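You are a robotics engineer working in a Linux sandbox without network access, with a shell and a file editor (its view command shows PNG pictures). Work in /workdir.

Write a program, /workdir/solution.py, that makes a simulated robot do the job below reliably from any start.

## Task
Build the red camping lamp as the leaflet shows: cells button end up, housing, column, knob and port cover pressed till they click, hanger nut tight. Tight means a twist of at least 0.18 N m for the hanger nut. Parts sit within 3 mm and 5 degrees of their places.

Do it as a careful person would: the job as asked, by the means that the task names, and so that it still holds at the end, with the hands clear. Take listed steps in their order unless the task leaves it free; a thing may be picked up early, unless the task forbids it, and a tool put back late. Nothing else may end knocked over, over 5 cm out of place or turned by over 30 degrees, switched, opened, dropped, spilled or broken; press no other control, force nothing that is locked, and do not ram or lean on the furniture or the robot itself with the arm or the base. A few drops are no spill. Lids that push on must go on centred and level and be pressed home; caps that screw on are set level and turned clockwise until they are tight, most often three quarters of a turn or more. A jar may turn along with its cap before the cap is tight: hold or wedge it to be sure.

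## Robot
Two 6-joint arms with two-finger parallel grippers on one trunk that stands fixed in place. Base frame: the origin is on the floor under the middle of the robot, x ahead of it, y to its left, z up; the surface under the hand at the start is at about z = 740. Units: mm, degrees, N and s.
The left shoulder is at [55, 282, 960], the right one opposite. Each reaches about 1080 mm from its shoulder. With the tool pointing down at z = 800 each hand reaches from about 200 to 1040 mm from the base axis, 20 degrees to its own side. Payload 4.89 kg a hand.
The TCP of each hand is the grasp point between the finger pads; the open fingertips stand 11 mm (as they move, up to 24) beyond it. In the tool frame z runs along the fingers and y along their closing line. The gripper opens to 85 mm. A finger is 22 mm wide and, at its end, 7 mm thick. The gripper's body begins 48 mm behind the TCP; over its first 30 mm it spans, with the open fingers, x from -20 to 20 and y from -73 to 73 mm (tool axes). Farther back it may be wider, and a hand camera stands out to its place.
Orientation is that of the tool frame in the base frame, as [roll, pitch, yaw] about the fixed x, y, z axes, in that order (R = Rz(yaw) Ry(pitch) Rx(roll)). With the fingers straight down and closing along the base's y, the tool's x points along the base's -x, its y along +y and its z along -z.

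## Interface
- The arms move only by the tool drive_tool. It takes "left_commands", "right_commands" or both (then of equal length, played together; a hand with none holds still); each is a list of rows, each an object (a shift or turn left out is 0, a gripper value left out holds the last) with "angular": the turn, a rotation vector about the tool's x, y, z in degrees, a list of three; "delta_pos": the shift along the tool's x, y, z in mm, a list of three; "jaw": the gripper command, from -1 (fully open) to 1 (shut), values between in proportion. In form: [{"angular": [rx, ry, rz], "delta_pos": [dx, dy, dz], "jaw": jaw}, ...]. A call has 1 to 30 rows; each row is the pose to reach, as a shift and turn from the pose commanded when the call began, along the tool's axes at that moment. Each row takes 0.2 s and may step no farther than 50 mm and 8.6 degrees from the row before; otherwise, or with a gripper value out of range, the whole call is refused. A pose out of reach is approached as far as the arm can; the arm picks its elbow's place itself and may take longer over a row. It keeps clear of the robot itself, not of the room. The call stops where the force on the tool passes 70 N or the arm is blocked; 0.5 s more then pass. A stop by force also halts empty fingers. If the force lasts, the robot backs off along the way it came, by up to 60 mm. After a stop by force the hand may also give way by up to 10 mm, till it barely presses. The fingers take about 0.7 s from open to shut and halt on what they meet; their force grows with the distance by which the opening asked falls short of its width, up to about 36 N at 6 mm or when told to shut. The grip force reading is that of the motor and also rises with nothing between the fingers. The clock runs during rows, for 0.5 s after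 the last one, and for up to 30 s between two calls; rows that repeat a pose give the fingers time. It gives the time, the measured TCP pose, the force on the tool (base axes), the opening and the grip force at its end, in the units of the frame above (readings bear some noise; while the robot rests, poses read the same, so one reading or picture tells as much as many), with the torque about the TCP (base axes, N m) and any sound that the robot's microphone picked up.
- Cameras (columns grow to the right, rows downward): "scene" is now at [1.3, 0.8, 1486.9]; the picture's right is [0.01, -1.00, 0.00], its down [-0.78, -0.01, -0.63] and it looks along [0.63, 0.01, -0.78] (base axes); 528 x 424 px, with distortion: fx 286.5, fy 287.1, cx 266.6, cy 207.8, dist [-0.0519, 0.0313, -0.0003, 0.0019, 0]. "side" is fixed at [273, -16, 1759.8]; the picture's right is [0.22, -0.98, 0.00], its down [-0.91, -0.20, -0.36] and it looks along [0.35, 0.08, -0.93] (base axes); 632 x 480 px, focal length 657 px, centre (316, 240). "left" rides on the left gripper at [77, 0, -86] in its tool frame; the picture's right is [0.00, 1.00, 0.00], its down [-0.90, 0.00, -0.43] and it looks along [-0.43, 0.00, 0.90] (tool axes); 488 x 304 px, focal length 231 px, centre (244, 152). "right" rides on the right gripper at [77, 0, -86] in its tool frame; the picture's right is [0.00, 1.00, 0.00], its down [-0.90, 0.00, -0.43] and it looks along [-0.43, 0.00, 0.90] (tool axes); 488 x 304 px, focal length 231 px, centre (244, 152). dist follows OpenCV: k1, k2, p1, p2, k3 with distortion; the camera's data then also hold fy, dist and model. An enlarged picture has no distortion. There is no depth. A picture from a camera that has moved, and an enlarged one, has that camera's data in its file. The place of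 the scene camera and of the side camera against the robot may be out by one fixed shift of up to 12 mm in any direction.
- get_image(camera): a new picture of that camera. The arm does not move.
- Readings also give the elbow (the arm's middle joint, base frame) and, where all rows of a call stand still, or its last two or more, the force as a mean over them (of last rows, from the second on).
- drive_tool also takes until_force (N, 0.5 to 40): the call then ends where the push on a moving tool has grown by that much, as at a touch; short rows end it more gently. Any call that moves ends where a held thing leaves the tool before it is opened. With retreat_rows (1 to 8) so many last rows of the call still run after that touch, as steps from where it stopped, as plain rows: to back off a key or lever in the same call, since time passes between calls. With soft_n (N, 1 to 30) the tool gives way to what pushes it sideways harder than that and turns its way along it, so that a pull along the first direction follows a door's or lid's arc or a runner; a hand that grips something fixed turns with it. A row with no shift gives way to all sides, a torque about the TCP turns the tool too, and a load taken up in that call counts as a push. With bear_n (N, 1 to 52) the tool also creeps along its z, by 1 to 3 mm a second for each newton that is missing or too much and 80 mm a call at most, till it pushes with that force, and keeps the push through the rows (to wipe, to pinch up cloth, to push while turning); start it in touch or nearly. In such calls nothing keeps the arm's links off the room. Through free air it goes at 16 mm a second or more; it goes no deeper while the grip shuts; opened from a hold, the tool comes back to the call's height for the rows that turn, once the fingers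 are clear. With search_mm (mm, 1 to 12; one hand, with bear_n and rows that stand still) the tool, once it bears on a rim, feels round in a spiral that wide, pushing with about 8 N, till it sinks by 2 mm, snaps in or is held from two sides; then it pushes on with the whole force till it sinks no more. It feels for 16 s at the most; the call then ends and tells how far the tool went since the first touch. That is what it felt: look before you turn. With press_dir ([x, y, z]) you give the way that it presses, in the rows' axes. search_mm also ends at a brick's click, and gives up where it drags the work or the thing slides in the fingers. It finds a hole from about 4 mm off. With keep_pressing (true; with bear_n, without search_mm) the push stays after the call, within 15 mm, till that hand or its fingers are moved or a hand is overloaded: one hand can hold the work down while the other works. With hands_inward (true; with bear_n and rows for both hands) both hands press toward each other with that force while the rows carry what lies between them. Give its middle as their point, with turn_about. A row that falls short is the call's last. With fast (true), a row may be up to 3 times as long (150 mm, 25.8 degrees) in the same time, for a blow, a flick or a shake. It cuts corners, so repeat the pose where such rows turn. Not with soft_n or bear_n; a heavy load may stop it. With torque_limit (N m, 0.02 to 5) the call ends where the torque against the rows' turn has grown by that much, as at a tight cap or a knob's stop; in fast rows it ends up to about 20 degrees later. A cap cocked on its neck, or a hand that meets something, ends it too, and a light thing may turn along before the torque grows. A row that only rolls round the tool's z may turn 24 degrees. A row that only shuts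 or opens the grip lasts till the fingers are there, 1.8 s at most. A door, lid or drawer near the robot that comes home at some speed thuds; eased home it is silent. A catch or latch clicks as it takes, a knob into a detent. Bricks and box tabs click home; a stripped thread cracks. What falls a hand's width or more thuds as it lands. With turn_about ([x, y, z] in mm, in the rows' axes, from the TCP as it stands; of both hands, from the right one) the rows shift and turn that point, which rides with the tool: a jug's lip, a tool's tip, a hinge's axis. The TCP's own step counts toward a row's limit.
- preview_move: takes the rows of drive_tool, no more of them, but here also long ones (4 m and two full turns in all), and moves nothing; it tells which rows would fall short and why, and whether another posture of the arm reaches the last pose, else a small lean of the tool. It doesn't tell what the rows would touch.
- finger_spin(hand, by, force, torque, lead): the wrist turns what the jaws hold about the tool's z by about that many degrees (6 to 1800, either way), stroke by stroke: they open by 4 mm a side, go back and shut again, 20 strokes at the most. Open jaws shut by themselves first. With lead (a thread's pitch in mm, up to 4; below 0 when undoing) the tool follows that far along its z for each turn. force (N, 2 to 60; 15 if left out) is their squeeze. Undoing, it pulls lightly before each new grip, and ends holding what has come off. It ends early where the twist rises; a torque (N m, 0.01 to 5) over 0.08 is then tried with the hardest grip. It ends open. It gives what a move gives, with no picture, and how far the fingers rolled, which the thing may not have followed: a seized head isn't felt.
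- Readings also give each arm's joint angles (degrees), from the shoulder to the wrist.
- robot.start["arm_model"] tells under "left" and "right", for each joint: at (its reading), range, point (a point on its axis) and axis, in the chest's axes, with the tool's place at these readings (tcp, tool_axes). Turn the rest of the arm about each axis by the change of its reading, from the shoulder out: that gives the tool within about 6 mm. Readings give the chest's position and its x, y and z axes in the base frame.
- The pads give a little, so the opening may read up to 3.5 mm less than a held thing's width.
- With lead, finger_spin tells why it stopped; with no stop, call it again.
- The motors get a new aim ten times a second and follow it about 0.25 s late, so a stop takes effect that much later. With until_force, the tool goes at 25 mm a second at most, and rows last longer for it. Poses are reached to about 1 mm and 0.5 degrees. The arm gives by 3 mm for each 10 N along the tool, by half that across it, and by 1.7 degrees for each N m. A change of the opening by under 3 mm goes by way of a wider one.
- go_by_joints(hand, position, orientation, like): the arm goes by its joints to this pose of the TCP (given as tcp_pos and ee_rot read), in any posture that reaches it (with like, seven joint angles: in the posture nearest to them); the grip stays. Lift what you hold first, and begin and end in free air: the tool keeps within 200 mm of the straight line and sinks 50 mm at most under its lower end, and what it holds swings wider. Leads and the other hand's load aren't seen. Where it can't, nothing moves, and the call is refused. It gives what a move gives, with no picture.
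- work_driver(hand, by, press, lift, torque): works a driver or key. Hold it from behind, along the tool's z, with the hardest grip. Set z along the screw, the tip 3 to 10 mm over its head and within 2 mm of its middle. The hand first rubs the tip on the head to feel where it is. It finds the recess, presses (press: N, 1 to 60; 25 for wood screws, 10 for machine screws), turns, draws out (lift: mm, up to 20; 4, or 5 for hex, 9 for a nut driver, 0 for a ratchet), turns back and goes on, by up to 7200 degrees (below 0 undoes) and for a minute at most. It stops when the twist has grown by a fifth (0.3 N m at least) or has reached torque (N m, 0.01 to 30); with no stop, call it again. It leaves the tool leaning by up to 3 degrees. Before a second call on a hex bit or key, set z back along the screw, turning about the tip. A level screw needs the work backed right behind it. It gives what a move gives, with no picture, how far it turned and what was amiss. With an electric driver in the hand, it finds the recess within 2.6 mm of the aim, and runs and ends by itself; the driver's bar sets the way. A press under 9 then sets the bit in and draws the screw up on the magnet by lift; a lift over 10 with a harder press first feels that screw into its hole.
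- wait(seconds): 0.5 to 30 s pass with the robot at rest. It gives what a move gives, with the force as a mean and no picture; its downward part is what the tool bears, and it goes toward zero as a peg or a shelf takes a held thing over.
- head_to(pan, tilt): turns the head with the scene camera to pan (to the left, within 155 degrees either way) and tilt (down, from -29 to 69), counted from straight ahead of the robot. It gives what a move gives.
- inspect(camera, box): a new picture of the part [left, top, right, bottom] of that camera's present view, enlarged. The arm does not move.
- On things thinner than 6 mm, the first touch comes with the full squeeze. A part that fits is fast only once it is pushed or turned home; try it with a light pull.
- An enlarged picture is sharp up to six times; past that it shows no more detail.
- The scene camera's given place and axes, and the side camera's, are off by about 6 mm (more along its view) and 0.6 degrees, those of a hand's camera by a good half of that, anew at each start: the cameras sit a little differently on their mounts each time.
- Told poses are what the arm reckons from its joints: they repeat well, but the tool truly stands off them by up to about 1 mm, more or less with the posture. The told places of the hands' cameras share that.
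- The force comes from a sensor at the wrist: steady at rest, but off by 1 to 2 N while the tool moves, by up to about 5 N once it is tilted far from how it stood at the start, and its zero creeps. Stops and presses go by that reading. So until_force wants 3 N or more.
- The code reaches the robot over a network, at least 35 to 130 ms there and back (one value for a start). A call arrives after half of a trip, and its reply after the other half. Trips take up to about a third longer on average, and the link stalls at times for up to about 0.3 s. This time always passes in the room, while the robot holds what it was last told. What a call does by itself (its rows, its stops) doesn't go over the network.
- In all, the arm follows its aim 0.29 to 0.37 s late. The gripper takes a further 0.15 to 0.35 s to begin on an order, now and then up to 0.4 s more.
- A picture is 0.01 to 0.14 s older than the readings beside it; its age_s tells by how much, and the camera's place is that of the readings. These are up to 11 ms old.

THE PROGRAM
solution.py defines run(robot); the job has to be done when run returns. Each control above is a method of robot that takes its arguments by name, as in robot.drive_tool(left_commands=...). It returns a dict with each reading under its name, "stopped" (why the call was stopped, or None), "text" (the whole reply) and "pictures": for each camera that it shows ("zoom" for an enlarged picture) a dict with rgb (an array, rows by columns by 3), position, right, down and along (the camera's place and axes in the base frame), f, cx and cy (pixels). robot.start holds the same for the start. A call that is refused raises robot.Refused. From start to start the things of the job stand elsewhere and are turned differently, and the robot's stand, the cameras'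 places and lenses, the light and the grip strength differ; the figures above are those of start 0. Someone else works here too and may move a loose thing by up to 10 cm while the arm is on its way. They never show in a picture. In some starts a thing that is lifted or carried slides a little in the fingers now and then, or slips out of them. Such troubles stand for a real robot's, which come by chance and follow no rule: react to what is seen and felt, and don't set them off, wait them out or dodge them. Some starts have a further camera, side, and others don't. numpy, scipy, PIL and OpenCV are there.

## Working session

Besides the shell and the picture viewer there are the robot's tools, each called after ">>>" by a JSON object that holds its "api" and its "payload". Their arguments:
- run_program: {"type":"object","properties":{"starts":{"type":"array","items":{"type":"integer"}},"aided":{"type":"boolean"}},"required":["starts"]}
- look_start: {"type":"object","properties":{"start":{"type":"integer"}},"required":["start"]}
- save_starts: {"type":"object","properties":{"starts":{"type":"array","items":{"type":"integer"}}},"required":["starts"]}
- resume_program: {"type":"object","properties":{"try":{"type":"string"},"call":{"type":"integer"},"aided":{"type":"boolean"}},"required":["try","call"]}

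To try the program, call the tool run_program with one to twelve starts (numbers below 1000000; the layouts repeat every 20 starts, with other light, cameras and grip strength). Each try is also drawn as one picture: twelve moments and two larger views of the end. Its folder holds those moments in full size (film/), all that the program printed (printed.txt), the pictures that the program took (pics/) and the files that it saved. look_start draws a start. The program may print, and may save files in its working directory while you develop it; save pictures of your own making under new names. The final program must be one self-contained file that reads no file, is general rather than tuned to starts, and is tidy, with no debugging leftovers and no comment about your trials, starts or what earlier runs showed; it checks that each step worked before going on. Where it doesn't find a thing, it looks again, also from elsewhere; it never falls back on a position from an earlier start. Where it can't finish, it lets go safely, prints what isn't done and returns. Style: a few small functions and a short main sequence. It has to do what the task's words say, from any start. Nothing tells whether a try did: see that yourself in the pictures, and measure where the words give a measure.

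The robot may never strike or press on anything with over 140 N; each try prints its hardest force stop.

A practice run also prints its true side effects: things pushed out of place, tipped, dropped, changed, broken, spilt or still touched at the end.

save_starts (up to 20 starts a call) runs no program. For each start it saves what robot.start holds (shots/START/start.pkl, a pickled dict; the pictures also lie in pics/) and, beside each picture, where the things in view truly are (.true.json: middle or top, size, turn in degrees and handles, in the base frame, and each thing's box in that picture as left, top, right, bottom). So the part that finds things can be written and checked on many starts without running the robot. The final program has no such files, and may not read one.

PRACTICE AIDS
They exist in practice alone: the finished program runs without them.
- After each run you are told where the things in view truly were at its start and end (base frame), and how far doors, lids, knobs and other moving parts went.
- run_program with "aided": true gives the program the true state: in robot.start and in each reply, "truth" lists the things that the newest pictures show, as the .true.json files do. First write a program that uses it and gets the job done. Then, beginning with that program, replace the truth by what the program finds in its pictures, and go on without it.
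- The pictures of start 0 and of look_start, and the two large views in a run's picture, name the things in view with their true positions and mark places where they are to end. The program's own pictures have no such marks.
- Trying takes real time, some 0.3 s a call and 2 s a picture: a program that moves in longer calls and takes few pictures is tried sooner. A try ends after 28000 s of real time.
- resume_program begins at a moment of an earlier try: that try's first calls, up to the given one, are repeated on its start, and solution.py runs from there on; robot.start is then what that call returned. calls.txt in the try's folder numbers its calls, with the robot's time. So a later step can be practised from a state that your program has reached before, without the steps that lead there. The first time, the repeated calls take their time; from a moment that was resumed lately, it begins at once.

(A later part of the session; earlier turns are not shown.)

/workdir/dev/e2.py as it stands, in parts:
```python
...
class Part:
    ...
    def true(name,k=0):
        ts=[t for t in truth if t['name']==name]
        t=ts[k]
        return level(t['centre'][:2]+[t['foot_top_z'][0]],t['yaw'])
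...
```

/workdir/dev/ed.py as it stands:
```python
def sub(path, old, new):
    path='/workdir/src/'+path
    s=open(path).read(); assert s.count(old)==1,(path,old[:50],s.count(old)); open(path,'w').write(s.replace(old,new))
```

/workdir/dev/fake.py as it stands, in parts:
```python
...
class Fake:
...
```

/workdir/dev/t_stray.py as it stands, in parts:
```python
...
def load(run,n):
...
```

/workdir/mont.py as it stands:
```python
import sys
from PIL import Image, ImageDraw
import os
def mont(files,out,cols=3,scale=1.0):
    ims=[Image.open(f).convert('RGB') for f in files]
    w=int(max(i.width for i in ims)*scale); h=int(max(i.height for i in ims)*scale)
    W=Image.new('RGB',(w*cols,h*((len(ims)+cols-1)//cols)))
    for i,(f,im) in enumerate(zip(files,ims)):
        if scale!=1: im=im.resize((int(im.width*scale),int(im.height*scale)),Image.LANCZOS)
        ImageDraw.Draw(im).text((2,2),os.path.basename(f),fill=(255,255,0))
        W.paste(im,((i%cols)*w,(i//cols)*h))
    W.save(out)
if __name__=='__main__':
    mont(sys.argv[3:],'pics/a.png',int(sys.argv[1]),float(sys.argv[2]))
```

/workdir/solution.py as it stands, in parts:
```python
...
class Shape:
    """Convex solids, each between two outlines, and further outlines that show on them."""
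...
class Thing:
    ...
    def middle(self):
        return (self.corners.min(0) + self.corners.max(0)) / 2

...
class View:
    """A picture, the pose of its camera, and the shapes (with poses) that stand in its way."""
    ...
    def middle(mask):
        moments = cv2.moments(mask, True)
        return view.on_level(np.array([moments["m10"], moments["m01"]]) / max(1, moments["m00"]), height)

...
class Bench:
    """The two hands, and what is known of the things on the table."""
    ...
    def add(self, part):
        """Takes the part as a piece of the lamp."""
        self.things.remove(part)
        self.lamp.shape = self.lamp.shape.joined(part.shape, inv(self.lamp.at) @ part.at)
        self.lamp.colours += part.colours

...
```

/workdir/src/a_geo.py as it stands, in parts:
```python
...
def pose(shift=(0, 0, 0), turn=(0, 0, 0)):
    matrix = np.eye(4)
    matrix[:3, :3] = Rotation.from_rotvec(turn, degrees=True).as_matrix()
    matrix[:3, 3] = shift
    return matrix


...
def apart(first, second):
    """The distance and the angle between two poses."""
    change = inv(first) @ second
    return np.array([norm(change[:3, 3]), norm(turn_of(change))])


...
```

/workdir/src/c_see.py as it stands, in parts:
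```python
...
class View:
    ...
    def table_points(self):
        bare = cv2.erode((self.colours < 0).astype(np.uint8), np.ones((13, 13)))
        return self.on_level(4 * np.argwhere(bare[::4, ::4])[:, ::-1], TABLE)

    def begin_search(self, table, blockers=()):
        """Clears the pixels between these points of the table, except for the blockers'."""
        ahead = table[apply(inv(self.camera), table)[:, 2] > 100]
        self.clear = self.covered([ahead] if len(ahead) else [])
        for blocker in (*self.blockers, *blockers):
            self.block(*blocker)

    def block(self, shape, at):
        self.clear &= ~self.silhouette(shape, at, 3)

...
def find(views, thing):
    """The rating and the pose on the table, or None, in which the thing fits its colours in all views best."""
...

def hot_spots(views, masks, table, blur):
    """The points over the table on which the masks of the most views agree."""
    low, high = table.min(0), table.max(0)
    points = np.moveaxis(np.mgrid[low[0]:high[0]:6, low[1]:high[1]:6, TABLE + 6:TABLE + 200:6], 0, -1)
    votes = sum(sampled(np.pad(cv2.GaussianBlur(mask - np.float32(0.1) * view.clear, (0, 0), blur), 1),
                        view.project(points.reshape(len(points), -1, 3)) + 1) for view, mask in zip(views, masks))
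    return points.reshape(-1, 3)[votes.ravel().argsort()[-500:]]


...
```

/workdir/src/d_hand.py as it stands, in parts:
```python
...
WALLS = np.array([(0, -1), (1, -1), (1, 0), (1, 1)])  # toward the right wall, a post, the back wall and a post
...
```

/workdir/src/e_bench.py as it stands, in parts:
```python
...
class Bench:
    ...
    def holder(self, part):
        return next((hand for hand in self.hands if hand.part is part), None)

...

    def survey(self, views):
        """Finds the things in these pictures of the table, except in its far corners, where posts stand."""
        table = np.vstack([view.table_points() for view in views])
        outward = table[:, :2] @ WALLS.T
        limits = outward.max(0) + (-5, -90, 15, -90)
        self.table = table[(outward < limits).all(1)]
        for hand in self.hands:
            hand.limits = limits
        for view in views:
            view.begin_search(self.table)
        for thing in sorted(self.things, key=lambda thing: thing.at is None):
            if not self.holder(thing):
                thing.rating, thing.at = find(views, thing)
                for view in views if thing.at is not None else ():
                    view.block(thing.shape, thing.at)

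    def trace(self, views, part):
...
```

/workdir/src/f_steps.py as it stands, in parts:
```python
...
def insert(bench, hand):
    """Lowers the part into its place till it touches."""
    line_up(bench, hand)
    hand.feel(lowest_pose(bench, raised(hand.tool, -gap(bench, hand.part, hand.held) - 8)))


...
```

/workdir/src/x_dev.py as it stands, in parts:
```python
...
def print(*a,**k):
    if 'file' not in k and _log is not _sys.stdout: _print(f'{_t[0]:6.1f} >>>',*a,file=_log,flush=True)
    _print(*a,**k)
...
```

```bash
cd /workdir && cat src/g_main.py src/x_dev.py dev/e11.py dev/t_surv.py dev/t_show.py
```

```text
# ---------------------------------------------------------------- the job

def look_at_lamp(bench, part):
    """Takes a close look at the lamp. Gives the part's pose if it is in or over its seat."""
    top = (*bench.lamp.middle[:2], bench.lamp.corners[:, 2].max() + 110)
    poses = [(hand, top_down(top, yaw)) for hand in bench.hands if not hand.part for yaw in (0, 45, -45)]
    choice = cheapest(poses, lambda choice: choice[0].effort(choice[1]) - top[1] * choice[0].side / 300
                      + crowding(gripper(85), choice[1], bench.obstacles()))
    if choice:
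        bench.visit(*choice, 85)
        bench.examine(choice[0], bench.lamp)
        if part.touched and not bench.holder(part):
            return find_on_lamp(bench, choice[0], part)


def look_round(bench, part):
    """Surveys the table, from other sides too while the part is missing. Tells whether it is in or over its seat."""
    views, in_vain = [], part.middle if part.tried and part.at is not None else np.inf
    bench.lamp.colours += part.colours * part.touched
    for yaw in (0, 110, -110):
        views += bench.sweep(yaw)
        part.at, part.astray = None, False
        bench.survey(views)
        if bench.leaflet.at is None or bench.lamp.at is None:
            continue
        at = look_at_lamp(bench, part)
        if at is not None or bench.holder(part):
            part.at = at
            return at is not None
        if part.at is not None and norm(part.middle - in_vain) < 15:
            part.rating, part.at, part.touched = FAINT, None, True
        if part.touched and part.rating < 0.4:
            bench.trace(views, part)
        if part.at is not None:
            return False
    raise Failed(f"the leaflet, the lamp or the {part.name} isn't found")


def build_in(bench, part, attempt):
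    """Fetches and mounts the part, or goes on from where a mishap has left it."""
    if (attempt or part.at is None) and look_round(bench, part):
        if abs(gap(bench, part, part.at)) < 2 and not part.clicks and part.shape is not NUT:
            return
        hand, grasp, _ = plan_pick(bench, part)
        bench.visit(hand, hover(part, grasp), grasp.width + CLEARANCE)
        grip(hand, part, grasp)
    else:
        if part.astray:
            rescue(bench, part)
            raise Failed(f"the {part.name} had to be put back on the table")
        if bench.holder(part) and attempt > 1:
            set_down(bench, bench.holder(part))
        if not bench.holder(part):
            fetch(bench, part)
        insert(bench, bench.holder(part))
    mount(bench, bench.holder(part))


def persist(step, attempts=12):
    """Repeats the step till it works; it is told how often it has been tried before."""
    for attempt in range(attempts):
        try:
            return step(attempt)
        except Failed as mishap:
            print(f"Mishap: {mishap}.")
    raise Failed("too many mishaps")


def get_ready(bench, hand, attempt):
    hand.home[2, 3] = 1000 + 15 * attempt
    bench.travel(hand, hand.home, 85)
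    hand.calibrate()


def withdraw(bench, hand, attempt):
    if hand.part:
        set_down(bench, hand)
    bench.park(hand)


def run(robot):
    bench = Bench(robot)
    try:
        for hand in bench.hands:
            persist(partial(get_ready, bench, hand))
        for part in bench.parts:
            persist(partial(build_in, bench, part))
            bench.add(part)
        print("The lamp is built.")
    except Failed:
        print("Not mounted:", ", ".join(part.name for part in bench.parts if part in bench.things))
    for hand in bench.hands:
        with suppress(Failed):
            persist(partial(withdraw, bench, hand), 2)


# ---- development helpers
import sys as _sys
np.set_printoptions(suppress=True,linewidth=200)
_n=[0]; _t=[0]; _drawn=set(); _DRAW=True
def draw(view, tag, *items):
    if not _DRAW: return
    im=np.ascontiguousarray(((view.rgb/255)**.8*255).astype(np.uint8))
    for shape,at in items:
        for u in view.edges(shape,at)[1]:
            x,y=np.round(u).astype(int); im[y,x]=(0,255,0)
    _n[0]+=1
    cv2.imwrite(f'v{_n[0]:03d}_{tag}.jpg',im[...,::-1])
def fmt(T): return f'{T[:3,3].round(2)} {turn_of(T).round(1)}'
def heard(r):
    skip=('t:','left_','right_','chest','head pan','left joints','right joints')
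    return ' | '.join(l for l in r['text'].split('\n') if not l.startswith(skip))
_log=open('log.txt','w') if __name__!='solution' else _sys.stdout
def log(*a): print(f'{_t[0]:6.1f}',*a,file=_log,flush=True)
_print=print
def print(*a,**k):
    if 'file' not in k and _log is not _sys.stdout: _print(f'{_t[0]:6.1f} >>>',*a,file=_log,flush=True)
    _print(*a,**k)
_fit=fit
def fit(view,shape,at,*a,**k):
    r=_fit(view,shape,at,*a,**k); who=_sys._getframe(1).f_code.co_name
    if who not in('settle','calibrate','<listcomp>'):
        log('   fit',who,'change',(r.at-at)[:3,3].round(2),turn_of(r.at@inv(at)).round(1),'share',round(r.share,2),r.merit); draw(view,who,(shape,r.at))
    return r
_rec=recognise
def recognise(view,thing):
    r=_rec(view,thing); log('   recognise',thing.name,fmt(r.at),'off',(r.at-thing.at)[:3,3].round(1),round(r.share,2),r.merit); draw(view,'rec_'+thing.name.split()[-1],(thing.shape,r.at)); return r
_drive=Hand.drive
def _d(self,rows,aim=None,**o):
    try: return _drive(self,rows,aim,**o)
    finally:
        r=self.reply; _t[0]=r['t']; h=heard(r); who=_sys._getframe(1).f_code.co_name
        err=None if aim is None else (self.tool-aim)[:3,3]
        if o or h or who!='move' or norm(err)>1.5:
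            log('     ',self.name[0],who,o,self.tool[:3,3].round(1),'' if err is None else f'err {err.round(1)}','roll',round(self.posture(self.tool)[2]),'F',self.force,'Mz',r[self.name+'_moment'][2],'w',self.opening,h[:230])
Hand.drive=_d
_plan=plan_pick
def plan_pick(b,p):
    h,g,s=_plan(b,p); T=p.at@g.tool
    log('  plan',p.name,h.name,s and s.__name__,'w',round(g.width,1),'d',round(g.depth,1),'lean',round(np.degrees(np.arccos(np.clip(-T[2,2],-1,1)))),'cost',round(grasp_cost(b,h,p,g),1),'at',p.middle.round()); return h,g,s
_lu=line_up
def line_up(b,h):
    _lu(b,h); log('  lined up',h.part.name,'gap',gap(b,h.part,h.held).round(1),'err',(h.held[:3,3]-apply(b.lamp.at,h.part.seat))[:2].round(2),'hold',fmt(h.hold),'lamp',fmt(b.lamp.at))
_ph=press_home
def press_home(b,h):
    p=h.part
    try: _ph(b,h)
    finally: log('  pressed',p.name,'gap',gap(b,p,h.held).round(1))
_sv=Bench.survey; _sn=[0]
def _s(self,views):
    _sv(self,views)
    log('  survey',' '.join(f"{t.name.split()[-1][:5]}{'None' if t.at is None else t.middle[:2].round().astype(int)}"+('' if t.at is None or t.at[2,2]>.7 else '!')+(f'({t.rating:.2f})' if t.rating<.55 else '') for t in self.things))
Bench.survey=_s
_tr=Bench.trace
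def _t2(self,views,part):
    import pickle; _sn[0]+=1
    pickle.dump(dict(views=[(dict(rgb=v.rgb.astype(np.uint8),f=v.focal,cx=v.centre[0]+.5,cy=v.centre[1]+.5),v.camera,[(s.solids,a) for s,a in v.blockers]) for v in views],part=part.name,
        things={t.name:(t.at,t.rating) for t in self.things},truth=globals().get('_truth')),open(f'survey{_sn[0]:02d}.pkl','wb'))
    _tr(self,views,part)
    log('  trace',_sn[0],'table rating',round(part.rating,2),part.astray and ('astray',part.name,apply(inv(self.lamp.at),part.middle).round(),'tilt',np.degrees(np.arccos(part.at[2,2])).round()))
Bench.trace=_t2
_fa=find_astray
def find_astray(v,p,*a):
    r=_fa(v,p,*a); log('   find_astray',round(r[0],2),'middle',apply(r[1],p.shape.corners).mean(0).round()); return r
_cal=Hand.calibrate
def _c(self):
    try: _cal(self)
    finally:
        log('   calibrate',self.name,fmt(inv(CAMERA)@self.mount))
Hand.calibrate=_c
TN={'base':'lamp base','first cell':'green cell','second cell':'green cell','board':'circuit board','knob':'yellow knob','housing':'red housing','column':'light column','ring':'cooling ring','cone':'reflector cone','diffuser':'white diffuser','hood':'red hood','nut':'hanger nut'}
_drop={}; _tv=Bench.travel
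def _travel(b,h,goal,opening=None):
    p=h.part
    if p and p.name not in _drop:
        rng=np.random.default_rng(int(abs(h.robot.start['left_tcp_pos'][0])*10)+b.parts.index(p)+__OFF__*100)
        _drop[p.name]=1
        if rng.uniform()<__P__:
            path=h.swing(b.overhead(h,h.tool,h.bulk),b.overhead(h,goal,h.bulk)); k=int(rng.uniform()*len(path))
            _tv(b,h,path[max(0,k-1)]); w=h.opening; z=h.held[2,3]-TABLE; h.part=None
            h.move(*path[k:k+3],opening=w+14); h.robot.wait(seconds=2)
            tr={}; globals()["_truth"]=tr
            for c in('scene',h.name):
                for t in h.robot.get_image(camera=c)['truth']:
                    if t['name']==TN.get(p.name,p.name): tr[tuple(t['centre'])]=t
            print('DROP',p.name,'from',round(z),*[f"{[round(x) for x in t['centre'][:2]]} z{t['centre'][2]-740:.0f} tilt{t['tilt']}" for t in tr.values()])
            raise Failed('dropped')
    _tv(b,h,goal,opening)
Bench.travel=_travel
import sys,time; sys.path[:0]=['/workdir','/workdir/dev']
import solution as S, numpy as np, t_stray as T, pickle
for a in sys.argv[1:]:
    run,n=a.split(':'); d=pickle.load(open(f'/workdir/runs/{run}/survey{int(n):02d}.pkl','rb'))
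    views=[S.View(p,c,[(S.Shape(so),a) for so,a in bl]) for p,c,bl in d['views']]
    b=S.Bench(T.fake.Fake(0)); p=next(p for p in b.parts if p.name==d['part'])
    for t in b.things: t.at=d['things'].get(t.name,(None,))[0]
    old={t:t.at is not None and t.middle for t in b.things}; p.at=None
    b.survey(views); tr=list((d['truth'] or {}).values())
    print(a,p.name,'rating',round(p.rating,2),p.at is not None and (p.middle.round(),np.degrees(np.arccos(p.at[2,2].clip(-1,1))).round()),'truth',[(t['centre'],t['tilt']) for t in tr],
      'moved',[t.name for t in b.things if t is not p and (t.at is None or S.norm(t.middle-old[t])>10)],'low',[(t.name,round(t.rating,2)) for t in b.things if t.rating<.7 and t is not p])
import sys,pickle; sys.path[:0]=['/workdir','/workdir/dev']
import solution as S, numpy as np, t_stray as T
for k,a in enumerate(sys.argv[1:]):
    run,n,x,y=a.split(':'); b,p,views,lamp,tr=T.load(run,int(n)); c=np.array([float(x),float(y),746])
    for v in views: v.begin_search(b.table,[(t.shape,t.at) for t in b.things if t is not p and t.at is not None])
    p.at=None; at=S.pose((*c[:2],740)); m=[v.showing(p.colours) for v in views]
    print(a,p.name,'likeness at truth',round(S.likeness(views,m,p.shape,at),2),'matches',sum(1 for v in views for _ in S.matches(v,p)),'find',S.find(views,p)[0],[(t.name,t.middle.round()[:2].tolist()) for t in b.things if t.at is not None and t is not p and S.norm(t.middle-c)<90])
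    T.show(views,m,p.shape,at,f'/tmp/st{k}.png',c)
```

```bash
cd /workdir && cat dev/ed.py dev/t_stray.py | head -70 && ls runs | tail -22 && ls runs/031_*/*.pkl runs/030_*/*.pkl | wc -l
```

```text
def sub(path, old, new):
    path='/workdir/src/'+path
    s=open(path).read(); assert s.count(old)==1,(path,old[:50],s.count(old)); open(path,'w').write(s.replace(old,new))
import sys,pickle,re,time,glob,os; sys.path[:0]=['/workdir','/workdir/dev']
import solution as S, numpy as np, cv2, fake
np.set_printoptions(suppress=True,linewidth=200)
def nums(s): return [float(x) for x in re.findall(r'-?\d+\.?\d*(?:e[-+]?\d+)?',s)]
def load(run,n):
    f=f'/workdir/runs/{run}/survey{n:02d}.pkl'; d=pickle.load(open(f,'rb'))
    views=[S.View(p,c,[(S.Shape(so),a) for so,a in bl]) for p,c,bl in d['views']]
    b=S.Bench(fake.Fake(0))
    if 'things' in d: lamp=d['things']['base'][0]
    else:
        L=open(f'/workdir/runs/{run}/log.txt').read().split('\n')
        i=[k for k,l in enumerate(L) if f' survey {n} ' in l][-1]
        c=[l for l in L[i:] if 'recognise base' in l]+[l for l in L[:i] if 'recognise base' in l][::-1]
        v=nums(c[0][7:]); lamp=S.pose(v[:3],v[3:6])
    b.lamp.at=lamp
    for p in b.parts:
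        if p.name==d['part']: break
        p.at=lamp@S.pose(p.seat); b.add(p)
    p.touched=True
    if 'things' not in d:
        b.survey(views); b.lamp.at=lamp; d['things']={t.name:(t.at,t.rating) for t in b.things}; pickle.dump(d,open(f,'wb'))
    things=b.things; b.things=[]; b.survey(views); b.things=things
    for t in things: t.at,t.rating=d['things'][t.name]
    tr=[t for t in (d['truth'] or {}).values()]
    tr=[t for t in tr if not(t['name']=='green cell' and t['tilt']<3 and t['foot_top_z'][0]<748)] or tr
    return b,p,views,lamp,tr[0] if tr else None
def show(views,masks,shape,at,name,centre):
    ims=[]
    for v,m in zip(views,masks):
        u=v.project(centre).round().astype(int)
        if not(20<u[0]<468 and 20<u[1]<284): continue
        im=v.rgb.astype(np.uint8).copy(); im2=(im*.5).astype(np.uint8); im2[v.clear==0]//=4; im2[m>0]=(255,0,255)
        for c in cv2.findContours(v.silhouette(shape,at),cv2.RETR_EXTERNAL,cv2.CHAIN_APPROX_NONE)[0]: im2[c[:,0,1],c[:,0,0]]=(0,255,0)
        ims.append(np.hstack([cv2.resize(cv2.getRectSubPix(x,(110,110),tuple(map(float,u))),None,fx=1.3,fy=1.3) for x in(im,im2)]))
    ims=(ims+[ims[0]*0]*4)[:4]
    cv2.imwrite(name,np.hstack(ims)[...,::-1])
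if __name__=='__main__':
  fa=S.find_astray; got=[]
  def spy(*a): got.append(fa(*a)); return got[-1]
  S.find_astray=spy
  for k,a in enumerate(sys.argv[1:]):
    run,n=a.split(':'); b,p,views,lamp,tr=load(run,int(n))
    t0=time.time(); b.trace(views,p); s,at=got[-1]; p.at=at; Li=S.inv(lamp)
    print(a,p.name,'table',round(p.rating,2),'astray',round(s,2),S.apply(Li,p.middle).round(),'tilt',np.degrees(np.arccos(at[2,2])).round(),
      tr and f"| truth {S.apply(Li,tr['centre']).round()} tilt {tr['tilt']} err {S.norm(p.middle-tr['centre']):.1f}",'cpu',round(time.time()-t0,1))
    show(views,[v.showing(p.colours[:1]) for v in views],p.shape,at,f'/tmp/st{k}.png',tr['centre'] if tr else p.middle)
023_start64
023_start65
023_start69
023_start70
023_start75
023_start77
026_start26
026_start27
026_start31
026_start32
027_start26
027_start27
028_start27
028_start31
028_start32
029_start27
030_start24
030_start33
031_start204
031_start206
031_start211
031_start219
85
```

```bash
cd /workdir && cat > /tmp/p1.py <<'EOF'
import sys; sys.path.insert(0,'dev')
from ed import sub
sub('e_bench.py','''    def survey(self, views):
        """Finds the things in these pictures of the table, except in its far corners, where posts stand."""
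        table = np.vstack([view.table_points() for view in views])
        outward = table[:, :2] @ WALLS.T
        limits = outward.max(0) + (-5, -90, 15, -90)
        self.table = table[(outward < limits).all(1)]
        for hand in self.hands:
            hand.limits = limits
        for view in views:
            view.begin_search(self.table)
        for thing in sorted(self.things, key=lambda thing: thing.at is None):
            if not self.holder(thing):
                thing.rating, thing.at = find(views, thing)
                for view in views if thing.at is not None else ():
                    view.block(thing.shape, thing.at)
''','''    def measure_table(self, views):
        """Finds how far the table goes, leaving out its far corners, where posts stand."""
        table = np.vstack([view.table_points() for view in views])
        outward = table[:, :2] @ WALLS.T
        limits = outward.max(0) + (-5, -90, 15, -90)
        self.table = table[(outward < limits).all(1)]
        for hand in self.hands:
            hand.limits = limits

    def survey(self, views):
        """Finds the things in these pictures. Those that haven't moved claim their pixels first."""
        self.measure_table(views)
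        for view in views:
            view.begin_search(self.table)
        sought = [thing for thing in self.things if not self.holder(thing)]
        unmoved = [thing for thing in sought if thing.at is not None and claim(views, thing, 20)]
        for thing in sought:
            if thing not in unmoved and not claim(views, thing):
                thing.at = None
''')
sub('c_see.py','''def hot_spots(''','''def claim(views, thing, reach=None):
    """Tells whether the thing is found, within this reach of its last pose. If so, its pixels leave the search."""
    thing.rating, at = find(views, thing)
    if at is None or reach and apart(at, thing.at)[0] > reach:
        return False
    thing.at = at
    for view in views:
        view.block(thing.shape, at)
    return True


def hot_spots(''')
EOF
python3 /tmp/p1.py && ./mk.sh && grep -n "DROP\|survey\|trace" runs/031_start206/log.txt | cut -c1-330 | tail -30; ls runs/031_start206/*.pkl runs/031_start219/*.pkl | wc -l
```

```text
400:2096.4   survey leafl[933 -34] base[659 -35] stand[652 197] diffu[769 -59] hood[ 783 -195] nut[ 758 -415] ringNone(0.20) cone[513  80] stand[ 661 -174]
404:2107.6   trace 16 table rating 0.2 False
407:2155.8   survey leafl[933 -36] base[659 -35] stand[653 196] diffu[769 -59] hood[ 783 -195] nut[ 758 -417] ringNone(0.20) cone[513  80] stand[ 662 -174]
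411:2175.3   trace 17 table rating 0.2 False
413:2224.6   survey leafl[933 -34] base[659 -36] stand[654 197] diffu[769 -59] hood[ 783 -195] nut[ 758 -415] ringNone(0.20) cone[513  80] stand[ 662 -174]
418:2261.0   trace 18 table rating 0.2 False
421:2300.3   survey leafl[933 -35] base[659 -37] stand[652 197] diffu[769 -59] hood[ 783 -195] nut[ 757 -415] ringNone(0.20) cone[513  80] stand[ 661 -174]
425:2312.4   trace 19 table rating 0.2 False
427:2361.2   survey leafl[933 -36] base[659 -35] stand[653 197] diffu[769 -59] hood[ 783 -195] nut[ 758 -417] ringNone(0.20) cone[513  80] stand[ 662 -174]
431:2388.3   trace 20 table rating 0.2 False
432:2434.7   survey leafl[933 -34] base[659 -35] stand[653 197] diffu[769 -59] hood[ 783 -195] nut[ 758 -415] ringNone(0.20) cone[513  80] stand[ 662 -174]
438:2466.6   trace 21 table rating 0.2 False
440:2505.4   survey leafl[933 -35] base[659 -36] stand[652 196] diffu[769 -59] hood[ 783 -195] nut[ 757 -415] ringNone(0.20) cone[517  80] stand[ 661 -174]
444:2516.6   trace 22 table rating 0.2 False
445:2565.0   survey leafl[933 -35] base[659 -35] stand[653 196] diffu[769 -59] hood[ 783 -195] nut[ 758 -415] ringNone(0.20) cone[513  82] stand[ 662 -175]
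449:2584.9   trace 23 table rating 0.2 False
454:2634.1   survey leafl[933 -34] base[660 -36] stand[654 197] diffu[769 -59] hood[ 783 -195] nut[ 758 -415] ringNone(0.20) cone[513  82] stand[ 662 -174]
459:2667.8   trace 24 table rating 0.2 False
462:2706.6   survey leafl[933 -35] base[659 -36] stand[652 197] diffu[769 -59] hood[ 783 -195] nut[ 757 -415] ringNone(0.20) cone[513  82] stand[ 661 -174]
466:2718.4   trace 25 table rating 0.2 False
470:2766.8   survey leafl[933 -35] base[659 -36] stand[653 197] diffu[769 -59] hood[ 783 -197] nut[ 758 -417] ringNone(0.20) cone[513  82] stand[ 662 -175]
474:2787.2   trace 26 table rating 0.2 False
478:2836.7   survey leafl[933 -34] base[659 -36] stand[653 197] diffu[769 -59] hood[ 783 -195] nut[ 758 -415] ringNone(0.20) cone[513  80] stand[ 662 -174]
483:2872.6   trace 27 table rating 0.2 False
486:2911.1   survey leafl[931 -35] base[659 -36] stand[652 197] diffu[769 -59] hood[ 783 -195] nut[ 758 -415] ringNone(0.20) cone[513  82] stand[ 661 -174]
490:2923.1   trace 28 table rating 0.2 False
492:2971.3   survey leafl[933 -35] base[659 -35] stand[654 197] diffu[769 -59] hood[ 783 -197] nut[ 758 -415] ringNone(0.20) cone[513  82] stand[ 662 -174]
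496:2990.6   trace 29 table rating 0.2 False
498:3039.7   survey leafl[933 -34] base[659 -36] stand[653 197] diffu[769 -59] hood[ 783 -195] nut[ 758 -415] ringNone(0.20) cone[513  82] stand[ 662 -174]
502:3073.1   trace 30 table rating 0.2 False
52
```

```bash
cd /workdir && for r in 031_start206 031_start219; do grep -n "DROP ring\|survey\|trace" runs/$r/log.txt | grep -B3 -A3 "DROP ring" | sed -E 's/leafl.*hood/... hood/' | cut -c1-200; done; grep -h "DROP ring" runs/031_start2*/printed.txt
```

```text
235: 957.7   survey ... hood[ 783 -195] nut[ 757 -415] ring[ 615 -286] cone[ 882 -326] stand[ 663 -174]
239: 969.2   trace 2 table rating 0.2 ('astray', 'column', array([-161., -132.,   10.]), 'tilt', np.float64(90.0))
252:1034.0   survey ... hood[ 783 -195] nut[ 757 -415] ring[ 615 -286] cone[ 882 -326] stand[ 663 -174]
287:1125.0 >>> DROP ring from 208 [694, -184] z17 tilt128
291:1162.5   survey ... hood[ 783 -195] nut[ 757 -415] ring[ 692 -185] cone[ 882 -326] stand[ 663 -174]
297:1215.8   survey ... hood[ 783 -195] nut[ 757 -415] ring[ 693 -185] cone[ 882 -326] stand[ 664 -174]
301:1227.5   trace 3 table rating 0.2 ('astray', 'ring', array([149.,  35.,  14.]), 'tilt', np.float64(58.0))
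192: 806.5   survey ... hood[664  17] nut[602 -60] ring[ 619 -216] knob[482 -82] cone[ 723 -222] stand[ 618 -142]
227: 935.8   survey ... hood[664  17] nut[602 -60] ring[ 619 -216] cone[ 723 -222] stand[ 618 -141]
265:1073.2   survey ... hood[664  17] nut[602 -60] ring[ 619 -216] cone[ 723 -222] stand[ 618 -142]
298:1174.5 >>> DROP ring from 208 [536, -18] z6 tilt0
304:1213.0   survey ... hood[664  17] nut[602 -60] ring[ 721 -220](0.27) cone[537 -18] stand[ 618 -142]
309:1227.8   trace 2 table rating 0.27 False
316:1275.6   survey ... hood[664  17] nut[602 -60] ring[ 716 -218]!(0.26) cone[537 -18] stand[ 618 -142]
DROP ring from 208 [694, -184] z17 tilt128
DROP ring from 208 [601, -72] z6 tilt180
DROP ring from 208 [536, -18] z6 tilt0
```

```bash
cd /workdir && cat > dev/t_surv2.py <<'EOF'
import sys,time; sys.path[:0]=['/workdir','/workdir/dev']
import solution as S, numpy as np, t_stray as T, pickle
for a in sys.argv[1:]:
    run,n,x,y=a.split(':'); d=pickle.load(open(f'/workdir/runs/{run}/survey{int(n):02d}.pkl','rb'))
    views=[S.View(p,c,[(S.Shape(so),a) for so,a in bl]) for p,c,bl in d['views']]
    b=S.Bench(T.fake.Fake(0)); p=next(p for p in b.parts if p.name==d['part'])
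    b.lamp.at=d['things']['base'][0]
    for q in b.parts:
        if q is p: break
        q.at=b.lamp.at@S.pose(q.seat); b.add(q)
    for t in b.things: t.at=d['things'].get(t.name,(None,))[0]
    next(t for t in b.things if t.name=='cone').at=S.pose((float(x),float(y),740)); p.at=None
    t0=time.time(); b.survey(views); print(a,round(time.time()-t0,1),[(t.name,t.at is not None and t.middle.round()[:2].tolist(),round(t.rating,2)) for t in b.things])
EOF
python3 dev/t_surv2.py 031_start219:2:723:-222 031_start206:16:882:-326 | sed 's/np.float64//g'
```

```text
   0.0   survey leafl[957  20] base[535  69] stand[654 246] diffu[ 717 -408] hood[664  17] nut[602 -60] ring[536 -19] cone[ 723 -222] stand[ 618 -142]
031_start219:2:723:-222 10.8 [('leaflet', [957.0, 20.0], (1.23)), ('base', [535.0, 69.0], (1.09)), ('cell stand', [654.0, 246.0], (1.36)), ('diffuser', [717.0, -408.0], (1.18)), ('hood', [664.0, 17.0], (1.39)), ('nut', [602.0, -60.0], (1.22)), ('ring', [536.0, -19.0], (0.95)), ('cone', [723.0, -222.0], (0.91)), ('column stand', [618.0, -142.0], (1.25))]
   0.0   survey leafl[933 -34] base[659 -35] stand[652 197] diffu[769 -59] hood[ 783 -195] nut[ 758 -415] ring[514  81] cone[ 880 -326] stand[ 661 -174]
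031_start206:16:882:-326 11.6 [('leaflet', [933.0, -34.0], (1.17)), ('base', [659.0, -35.0], (1.09)), ('cell stand', [652.0, 197.0], (1.36)), ('diffuser', [769.0, -59.0], (1.31)), ('hood', [783.0, -195.0], (1.36)), ('nut', [758.0, -415.0], (1.11)), ('ring', [514.0, 81.0], (0.98)), ('cone', [880.0, -326.0], (0.89)), ('column stand', [661.0, -174.0], (1.24))]
```

```bash
cd /workdir && grep -H "Mishap" runs/0{19,20,21,22,23}_*/printed.txt | sed 's/runs.//;s/printed.txt//' | cut -c1-140 | head -50; python3 - <<'EOF'
import json,glob,collections
d=collections.defaultdict(set)
for f in glob.glob('/workdir/shots/*/pics/*.true.json')+glob.glob('/workdir/shots/*/*.true.json'):
    s=int(f.split('/')[3].replace('start',''))
    j=json.load(open(f)); j=j if isinstance(j,list) else j.get('things',j)
    for t in j:
        if isinstance(t,dict) and t.get('tilt',0)>5: d[t['name'],t['tilt']].add(s%20)
for k,v in sorted(d.items()): print(k,sorted(v))
EOF
```

```text
020_start53/:Mishap: the board slipped out.
020_start54/:Mishap: the board doesn't show in its seat.
020_start58/:Mishap: the cone slipped out.
020_start58/:Mishap: the diffuser didn't go home.
020_start60/:Mishap: the fingers missed the port cover.
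021_start43/:Mishap: the second cell slipped out.
021_start45/:Mishap: stopped in row 7 (right hand): the arm was blocked (forearm on something outside); the commanded pose is now the measur
021_start45/:Mishap: stopped in row 9 (right hand): the arm was blocked; the commanded pose is now the measured one.
021_start45/:Mishap: stopped in row 9 (right hand): the arm was blocked; the commanded pose is now the measured one.
021_start45/:Mishap: stopped in row 9 (right hand): the arm was blocked (forearm on something outside); the commanded pose is now the measur
021_start45/:Mishap: stopped in row 9 (right hand): the arm was blocked (forearm on something outside); the commanded pose is now the measur
021_start48/:Mishap: the knob doesn't show in its seat.
021_start48/:Mishap: the knob doesn't show in its seat.
023_start64/:Mishap: the left camera doesn't see its fingers.
023_start64/:Mishap: the fingers missed the port cover.
023_start64/:Mishap: the housing is not where it was.
023_start64/:Mishap: the housing is not where it was.
023_start64/:Mishap: the housing is not where it was.
023_start64/:Mishap: the housing is not where it was.
023_start64/:Mishap: the housing is not where it was.
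023_start65/:Mishap: the board slipped out.
023_start65/:Mishap: stopped in row 3 (right hand): the held thing left the tool; the commanded pose is now the measured one.
023_start65/:Mishap: the diffuser is not where it was.
023_start75/:Mishap: the hood slipped out.
023_start75/:Mishap: stopped in row 2 (right hand): the held thing left the tool; the commanded pose is now the measured one.
('circuit board', 84) [0, 1, 2, 3, 4, 5, 6, 7, 8, 9, 10, 11, 12, 13, 14, 15, 16, 17, 18, 19]
('port cover', 90) [13]
('port cover', 180) [14]
```

```bash
cd /workdir && grep -n "DROP\|plan .*cell\|recognise .*cell\|fit hand_over\|fit check_hold\|lined up .*cell\|fit mount" runs/031_start204/log.txt | head -32 | cut -c1-190; ls runs/031_start204/ | grep '^v0' | head -50 | tr '\n' ' '
```

```text
7:  49.6   plan first cell left None w 18.3 d 16.3 lean 0 cost -0.4 at [665. 169. 772.]
9:  59.2    recognise first cell [665.28 170.   739.78] [ 0. -0. -0.] off [ 0.4  1.1 -0.2] 0.84 192
13:  70.1 >>> DROP first cell from 136 [695, 131] z9 tilt90 [766, 76] z33 tilt0
20: 120.0   plan first cell left hand_over w 18.3 d 12.1 lean 0 cost -0.1 at [696. 131. 749.]
21: 129.7    recognise first cell [665.65 139.46 746.76] [75.9 57.7 57.7] off [ 1.3  0.1 -2.4] 0.78 92
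24: 141.3    fit check_hold change [-0.52  0.16  1.11] [ 0.2  0.2 -0.1] share 0.81 93
25: 141.3    fit check_hold change [ 4.51 -3.52 -2.16] [-2.3 -4.1  0.5] share 0.65 42
26: 145.9    fit hand_over change [-1.17 -0.63  0.06] [-0.  -0.6  0.6] share 0.58 55
31: 162.4    fit check_hold change [ 0.06  0.73 -0.11] [ 0.5 -0.3 -0. ] share 0.66 86
32: 162.4    fit check_hold change [-0.37  0.61  1.22] [ 0.9 -0.9 -0.1] share 0.63 72
34: 166.2   lined up first cell gap 22.3 err [-0.45  0.47] hold [-0.58  0.18 72.07] [109.2 142.4  -0. ] lamp [651.78  -7.7  741.43] [  0.  -0. -85.]
40: 173.6    fit mount change [-1.12  0.2   1.76] [-0.2  0.2  0. ] share 0.67 91
41: 173.6   plan second cell left None w 18.3 d 16.3 lean 0 cost -0.0 at [768.  77. 772.]
43: 182.8    recognise second cell [766.84  76.85 739.83] [ 0. -0. -0.] off [-1.3  0.3 -0.2] 0.74 138
47: 194.1 >>> DROP second cell from 137 [655, 24] z39 tilt180 [801, 18] z9 tilt90
53: 242.4   plan second cell left set_down w 66.2 d 10.4 lean 35 cost 7.7 at [801.  19. 749.]
54: 257.4    recognise second cell [805.23 -12.83 749.19] [   7.7 -123.6 -123.6] off [  9.4 -63.4   0. ] 0.88 203
55: 257.4   plan second cell left set_down w 66.2 d 10.5 lean 35 cost 6.7 at [801.  19. 749.]
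56: 260.6    recognise second cell [805.5  -12.78 749.19] [   7.7 -123.6 -123.6] off [0.3 0.  0. ] 0.88 193
59: 276.5    fit check_hold change [ 0.5  -1.   -1.88] [-0.1 -0.1 -0.1] share 0.99 242
60: 276.5    fit check_hold change [ 0.51 -1.   -1.98] [-0.6 -1.2 -0.1] share 1.0 251
63: 281.8   plan second cell left hand_over w 18.3 d 12.3 lean 0 cost 0.6 at [460. 138. 749.]
64: 286.5    recognise second cell [446.5  107.62 749.2 ] [ 23.  114.8 114.8] off [-25.6 -60.2   0.1] 0.69 64
65: 286.5   plan second cell left hand_over w 18.3 d 12.2 lean 0 cost 0.3 at [459. 138. 749.]
66: 289.5    recognise second cell [446.51 107.69 749.19] [ 23.  114.9 114.9] off [ 0.   0.1 -0. ] 0.68 60
69: 301.5    fit check_hold change [-0.06 -0.54  0.05] [-0.4 -0.4  0.2] share 0.73 67
70: 301.5    fit check_hold change [ 0.96 -1.02  1.12] [ 0.4  0.6 -0.1] share 0.79 83
71: 309.8    fit hand_over change [ 0.78 -0.19  0.58] [ 1.2 -0.3  0.5] share 0.63 100
77: 326.6    fit check_hold change [-0.13 -0.16  0.12] [0.1 0.1 0.1] share 0.89 200
78: 326.6    fit check_hold change [-0.12 -0.26  0.36] [0.2 0.1 0.7] share 0.87 191
80: 330.5   lined up second cell gap 22.5 err [-0.09 -0.06] hold [-0.02  0.12 71.32] [142.8 109.4   0.1] lamp [652.2   -7.96 741.12] [  0.  -0. -85.]
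86: 337.8    fit mount change [ 0.4  -1.34  1.52] [-0.6 -0.2  0.1] share 0.96 239
v001_rec_base.jpg v002_rec_cell.jpg v003_rec_base.jpg v004_find_on_lamp.jpg v005_rec_cell.jpg v006_check_hold.jpg v007_check_hold.jpg v008_hand_over.jpg v009_check_lamp.jpg v010_check_hold.jpg v011_check_hold.jpg v012_check_lamp.jpg v013_mount.jpg v014_rec_cell.jpg v015_rec_base.jpg v016_find_on_lamp.jpg v017_rec_cell.jpg v018_rec_cell.jpg v019_check_hold.jpg v020_check_hold.jpg v021_rec_cell.jpg v022_rec_cell.jpg v023_check_hold.jpg v024_check_hold.jpg v025_hand_over.jpg v026_check_lamp.jpg v027_check_hold.jpg v028_check_hold.jpg v029_check_lamp.jpg v030_mount.jpg v031_rec_board.jpg v032_rec_base.jpg v033_find_on_lamp.jpg v034_rec_board.jpg v035_check_hold.jpg v036_check_hold.jpg v037_hand_over.jpg v038_check_lamp.jpg v039_check_hold.jpg v040_check_hold.jpg v041_check_lamp.jpg v042_mount.jpg v043_rec_cover.jpg v044_rec_base.jpg v045_rec_base.jpg v046_rec_base.jpg v047_rec_base.jpg v048_rec_base.jpg v049_rec_base.jpg v050_rec_base.jpg 
```

```bash
cd /workdir && R=runs/031_start204; python3 mont.py 4 0.7 $R/v005* $R/v006* $R/v008* $R/v010* $R/v021* $R/v023* $R/v025* $R/v027*
```

```text
(no output)
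```

View /workdir/pics/a.png

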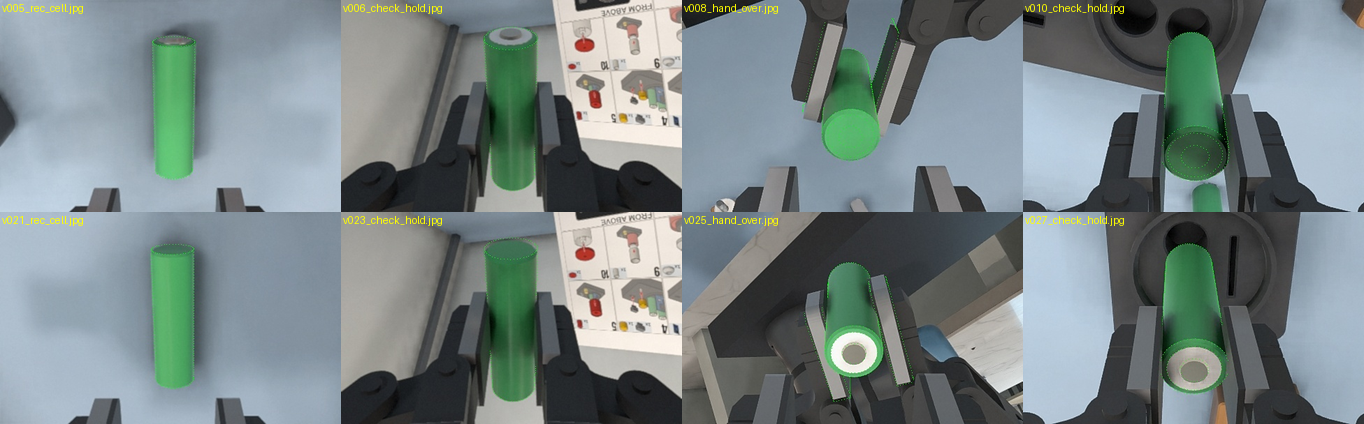

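```bash
cd /workdir && cat dev/e9.py; cat dev/ev.sh; python3 mont.py 4 0.7 $(ls runs/031_start2*/*rec_housing* | head -4) $(ls runs/031_start219/*rec_column* | head -4)
```

```text
TN={'base':'lamp base','first cell':'green cell','second cell':'green cell','board':'circuit board','knob':'yellow knob','housing':'red housing','column':'light column','ring':'cooling ring','cone':'reflector cone','diffuser':'white diffuser','hood':'red hood','nut':'hanger nut'}
def get(b,p,again):
    if again or p.at is None: look_round(b,p)
    if p.astray: rescue(b,p)
    if not b.holder(p): fetch(b,p)
    h=b.holder(p); b.park(b.other(h)); b.travel(h,top_down((520,100*h.side,950))); check_hold(h)
def run(robot):
    b=Bench(robot); rng=np.random.default_rng(int(abs(robot.start['left_tcp_pos'][0])*10)+__OFF__)
    for h in b.hands: get_ready(b,h,False)
    for p in b.parts:
        if p.name.split()[-1] not in '__WHO__'.split(',') or p.name=='second cell': continue
        try:
            persist(lambda again:get(b,p,again),3)
            for k in range(__N__):
                h=b.holder(p); a=rng.uniform(0,6.28); z=rng.uniform(135,215)
                c=np.array([rng.uniform(420,560),rng.uniform(-250,250),TABLE+z]); d=np.array([np.cos(a),np.sin(a),0])*60
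                b.visit(h,pose(c-d-h.held[:3,3])@h.tool); w=h.opening; h.part=None
                h.move(pose(2*d)@h.tool,step=rng.uniform(15,45),opening=w+14); h.robot.wait(seconds=3); b.park(h)
                tr={}; globals()["_truth"]=tr
                for t in h.robot.get_image(camera='scene')['truth']:
                    if t['name']==TN.get(p.name,p.name): tr[tuple(t['centre'])]=t
                print('DROP',p.name,*[f"{[round(x) for x in t['centre'][:2]]} z{t['centre'][2]-740:.0f} tilt{t['tilt']}" for t in tr.values()],'went',round(min([norm(np.array(q[:2])-c[:2]) for q in tr],default=-1)))
                persist(lambda again:get(b,p,True),3)
            set_down(b,b.holder(p))
        except Failed:
            print('LOST',p.name)
            for h in b.hands:
                if h.part: h.part=None; h.set_opening(85)
#!/bin/bash
# ev.sh run t0 t1: compact log
awk -v a=$2 -v b=$3 '$1>=a && $1<=b' runs/$1/log.txt | grep -v "move {} " | sed -e 's/stopped in row \([0-9]*\) ([a-z]* hand): /STOP\1 /' -e "s/the force on the tool changed by as much as was asked.*/touch/" -e 's/  */ /g' -e 's/np.float64//; s/array//' | grep -v "${4:-recognise base\|find_on_lamp\| survey }" | cut -c1-${5:-170}
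```

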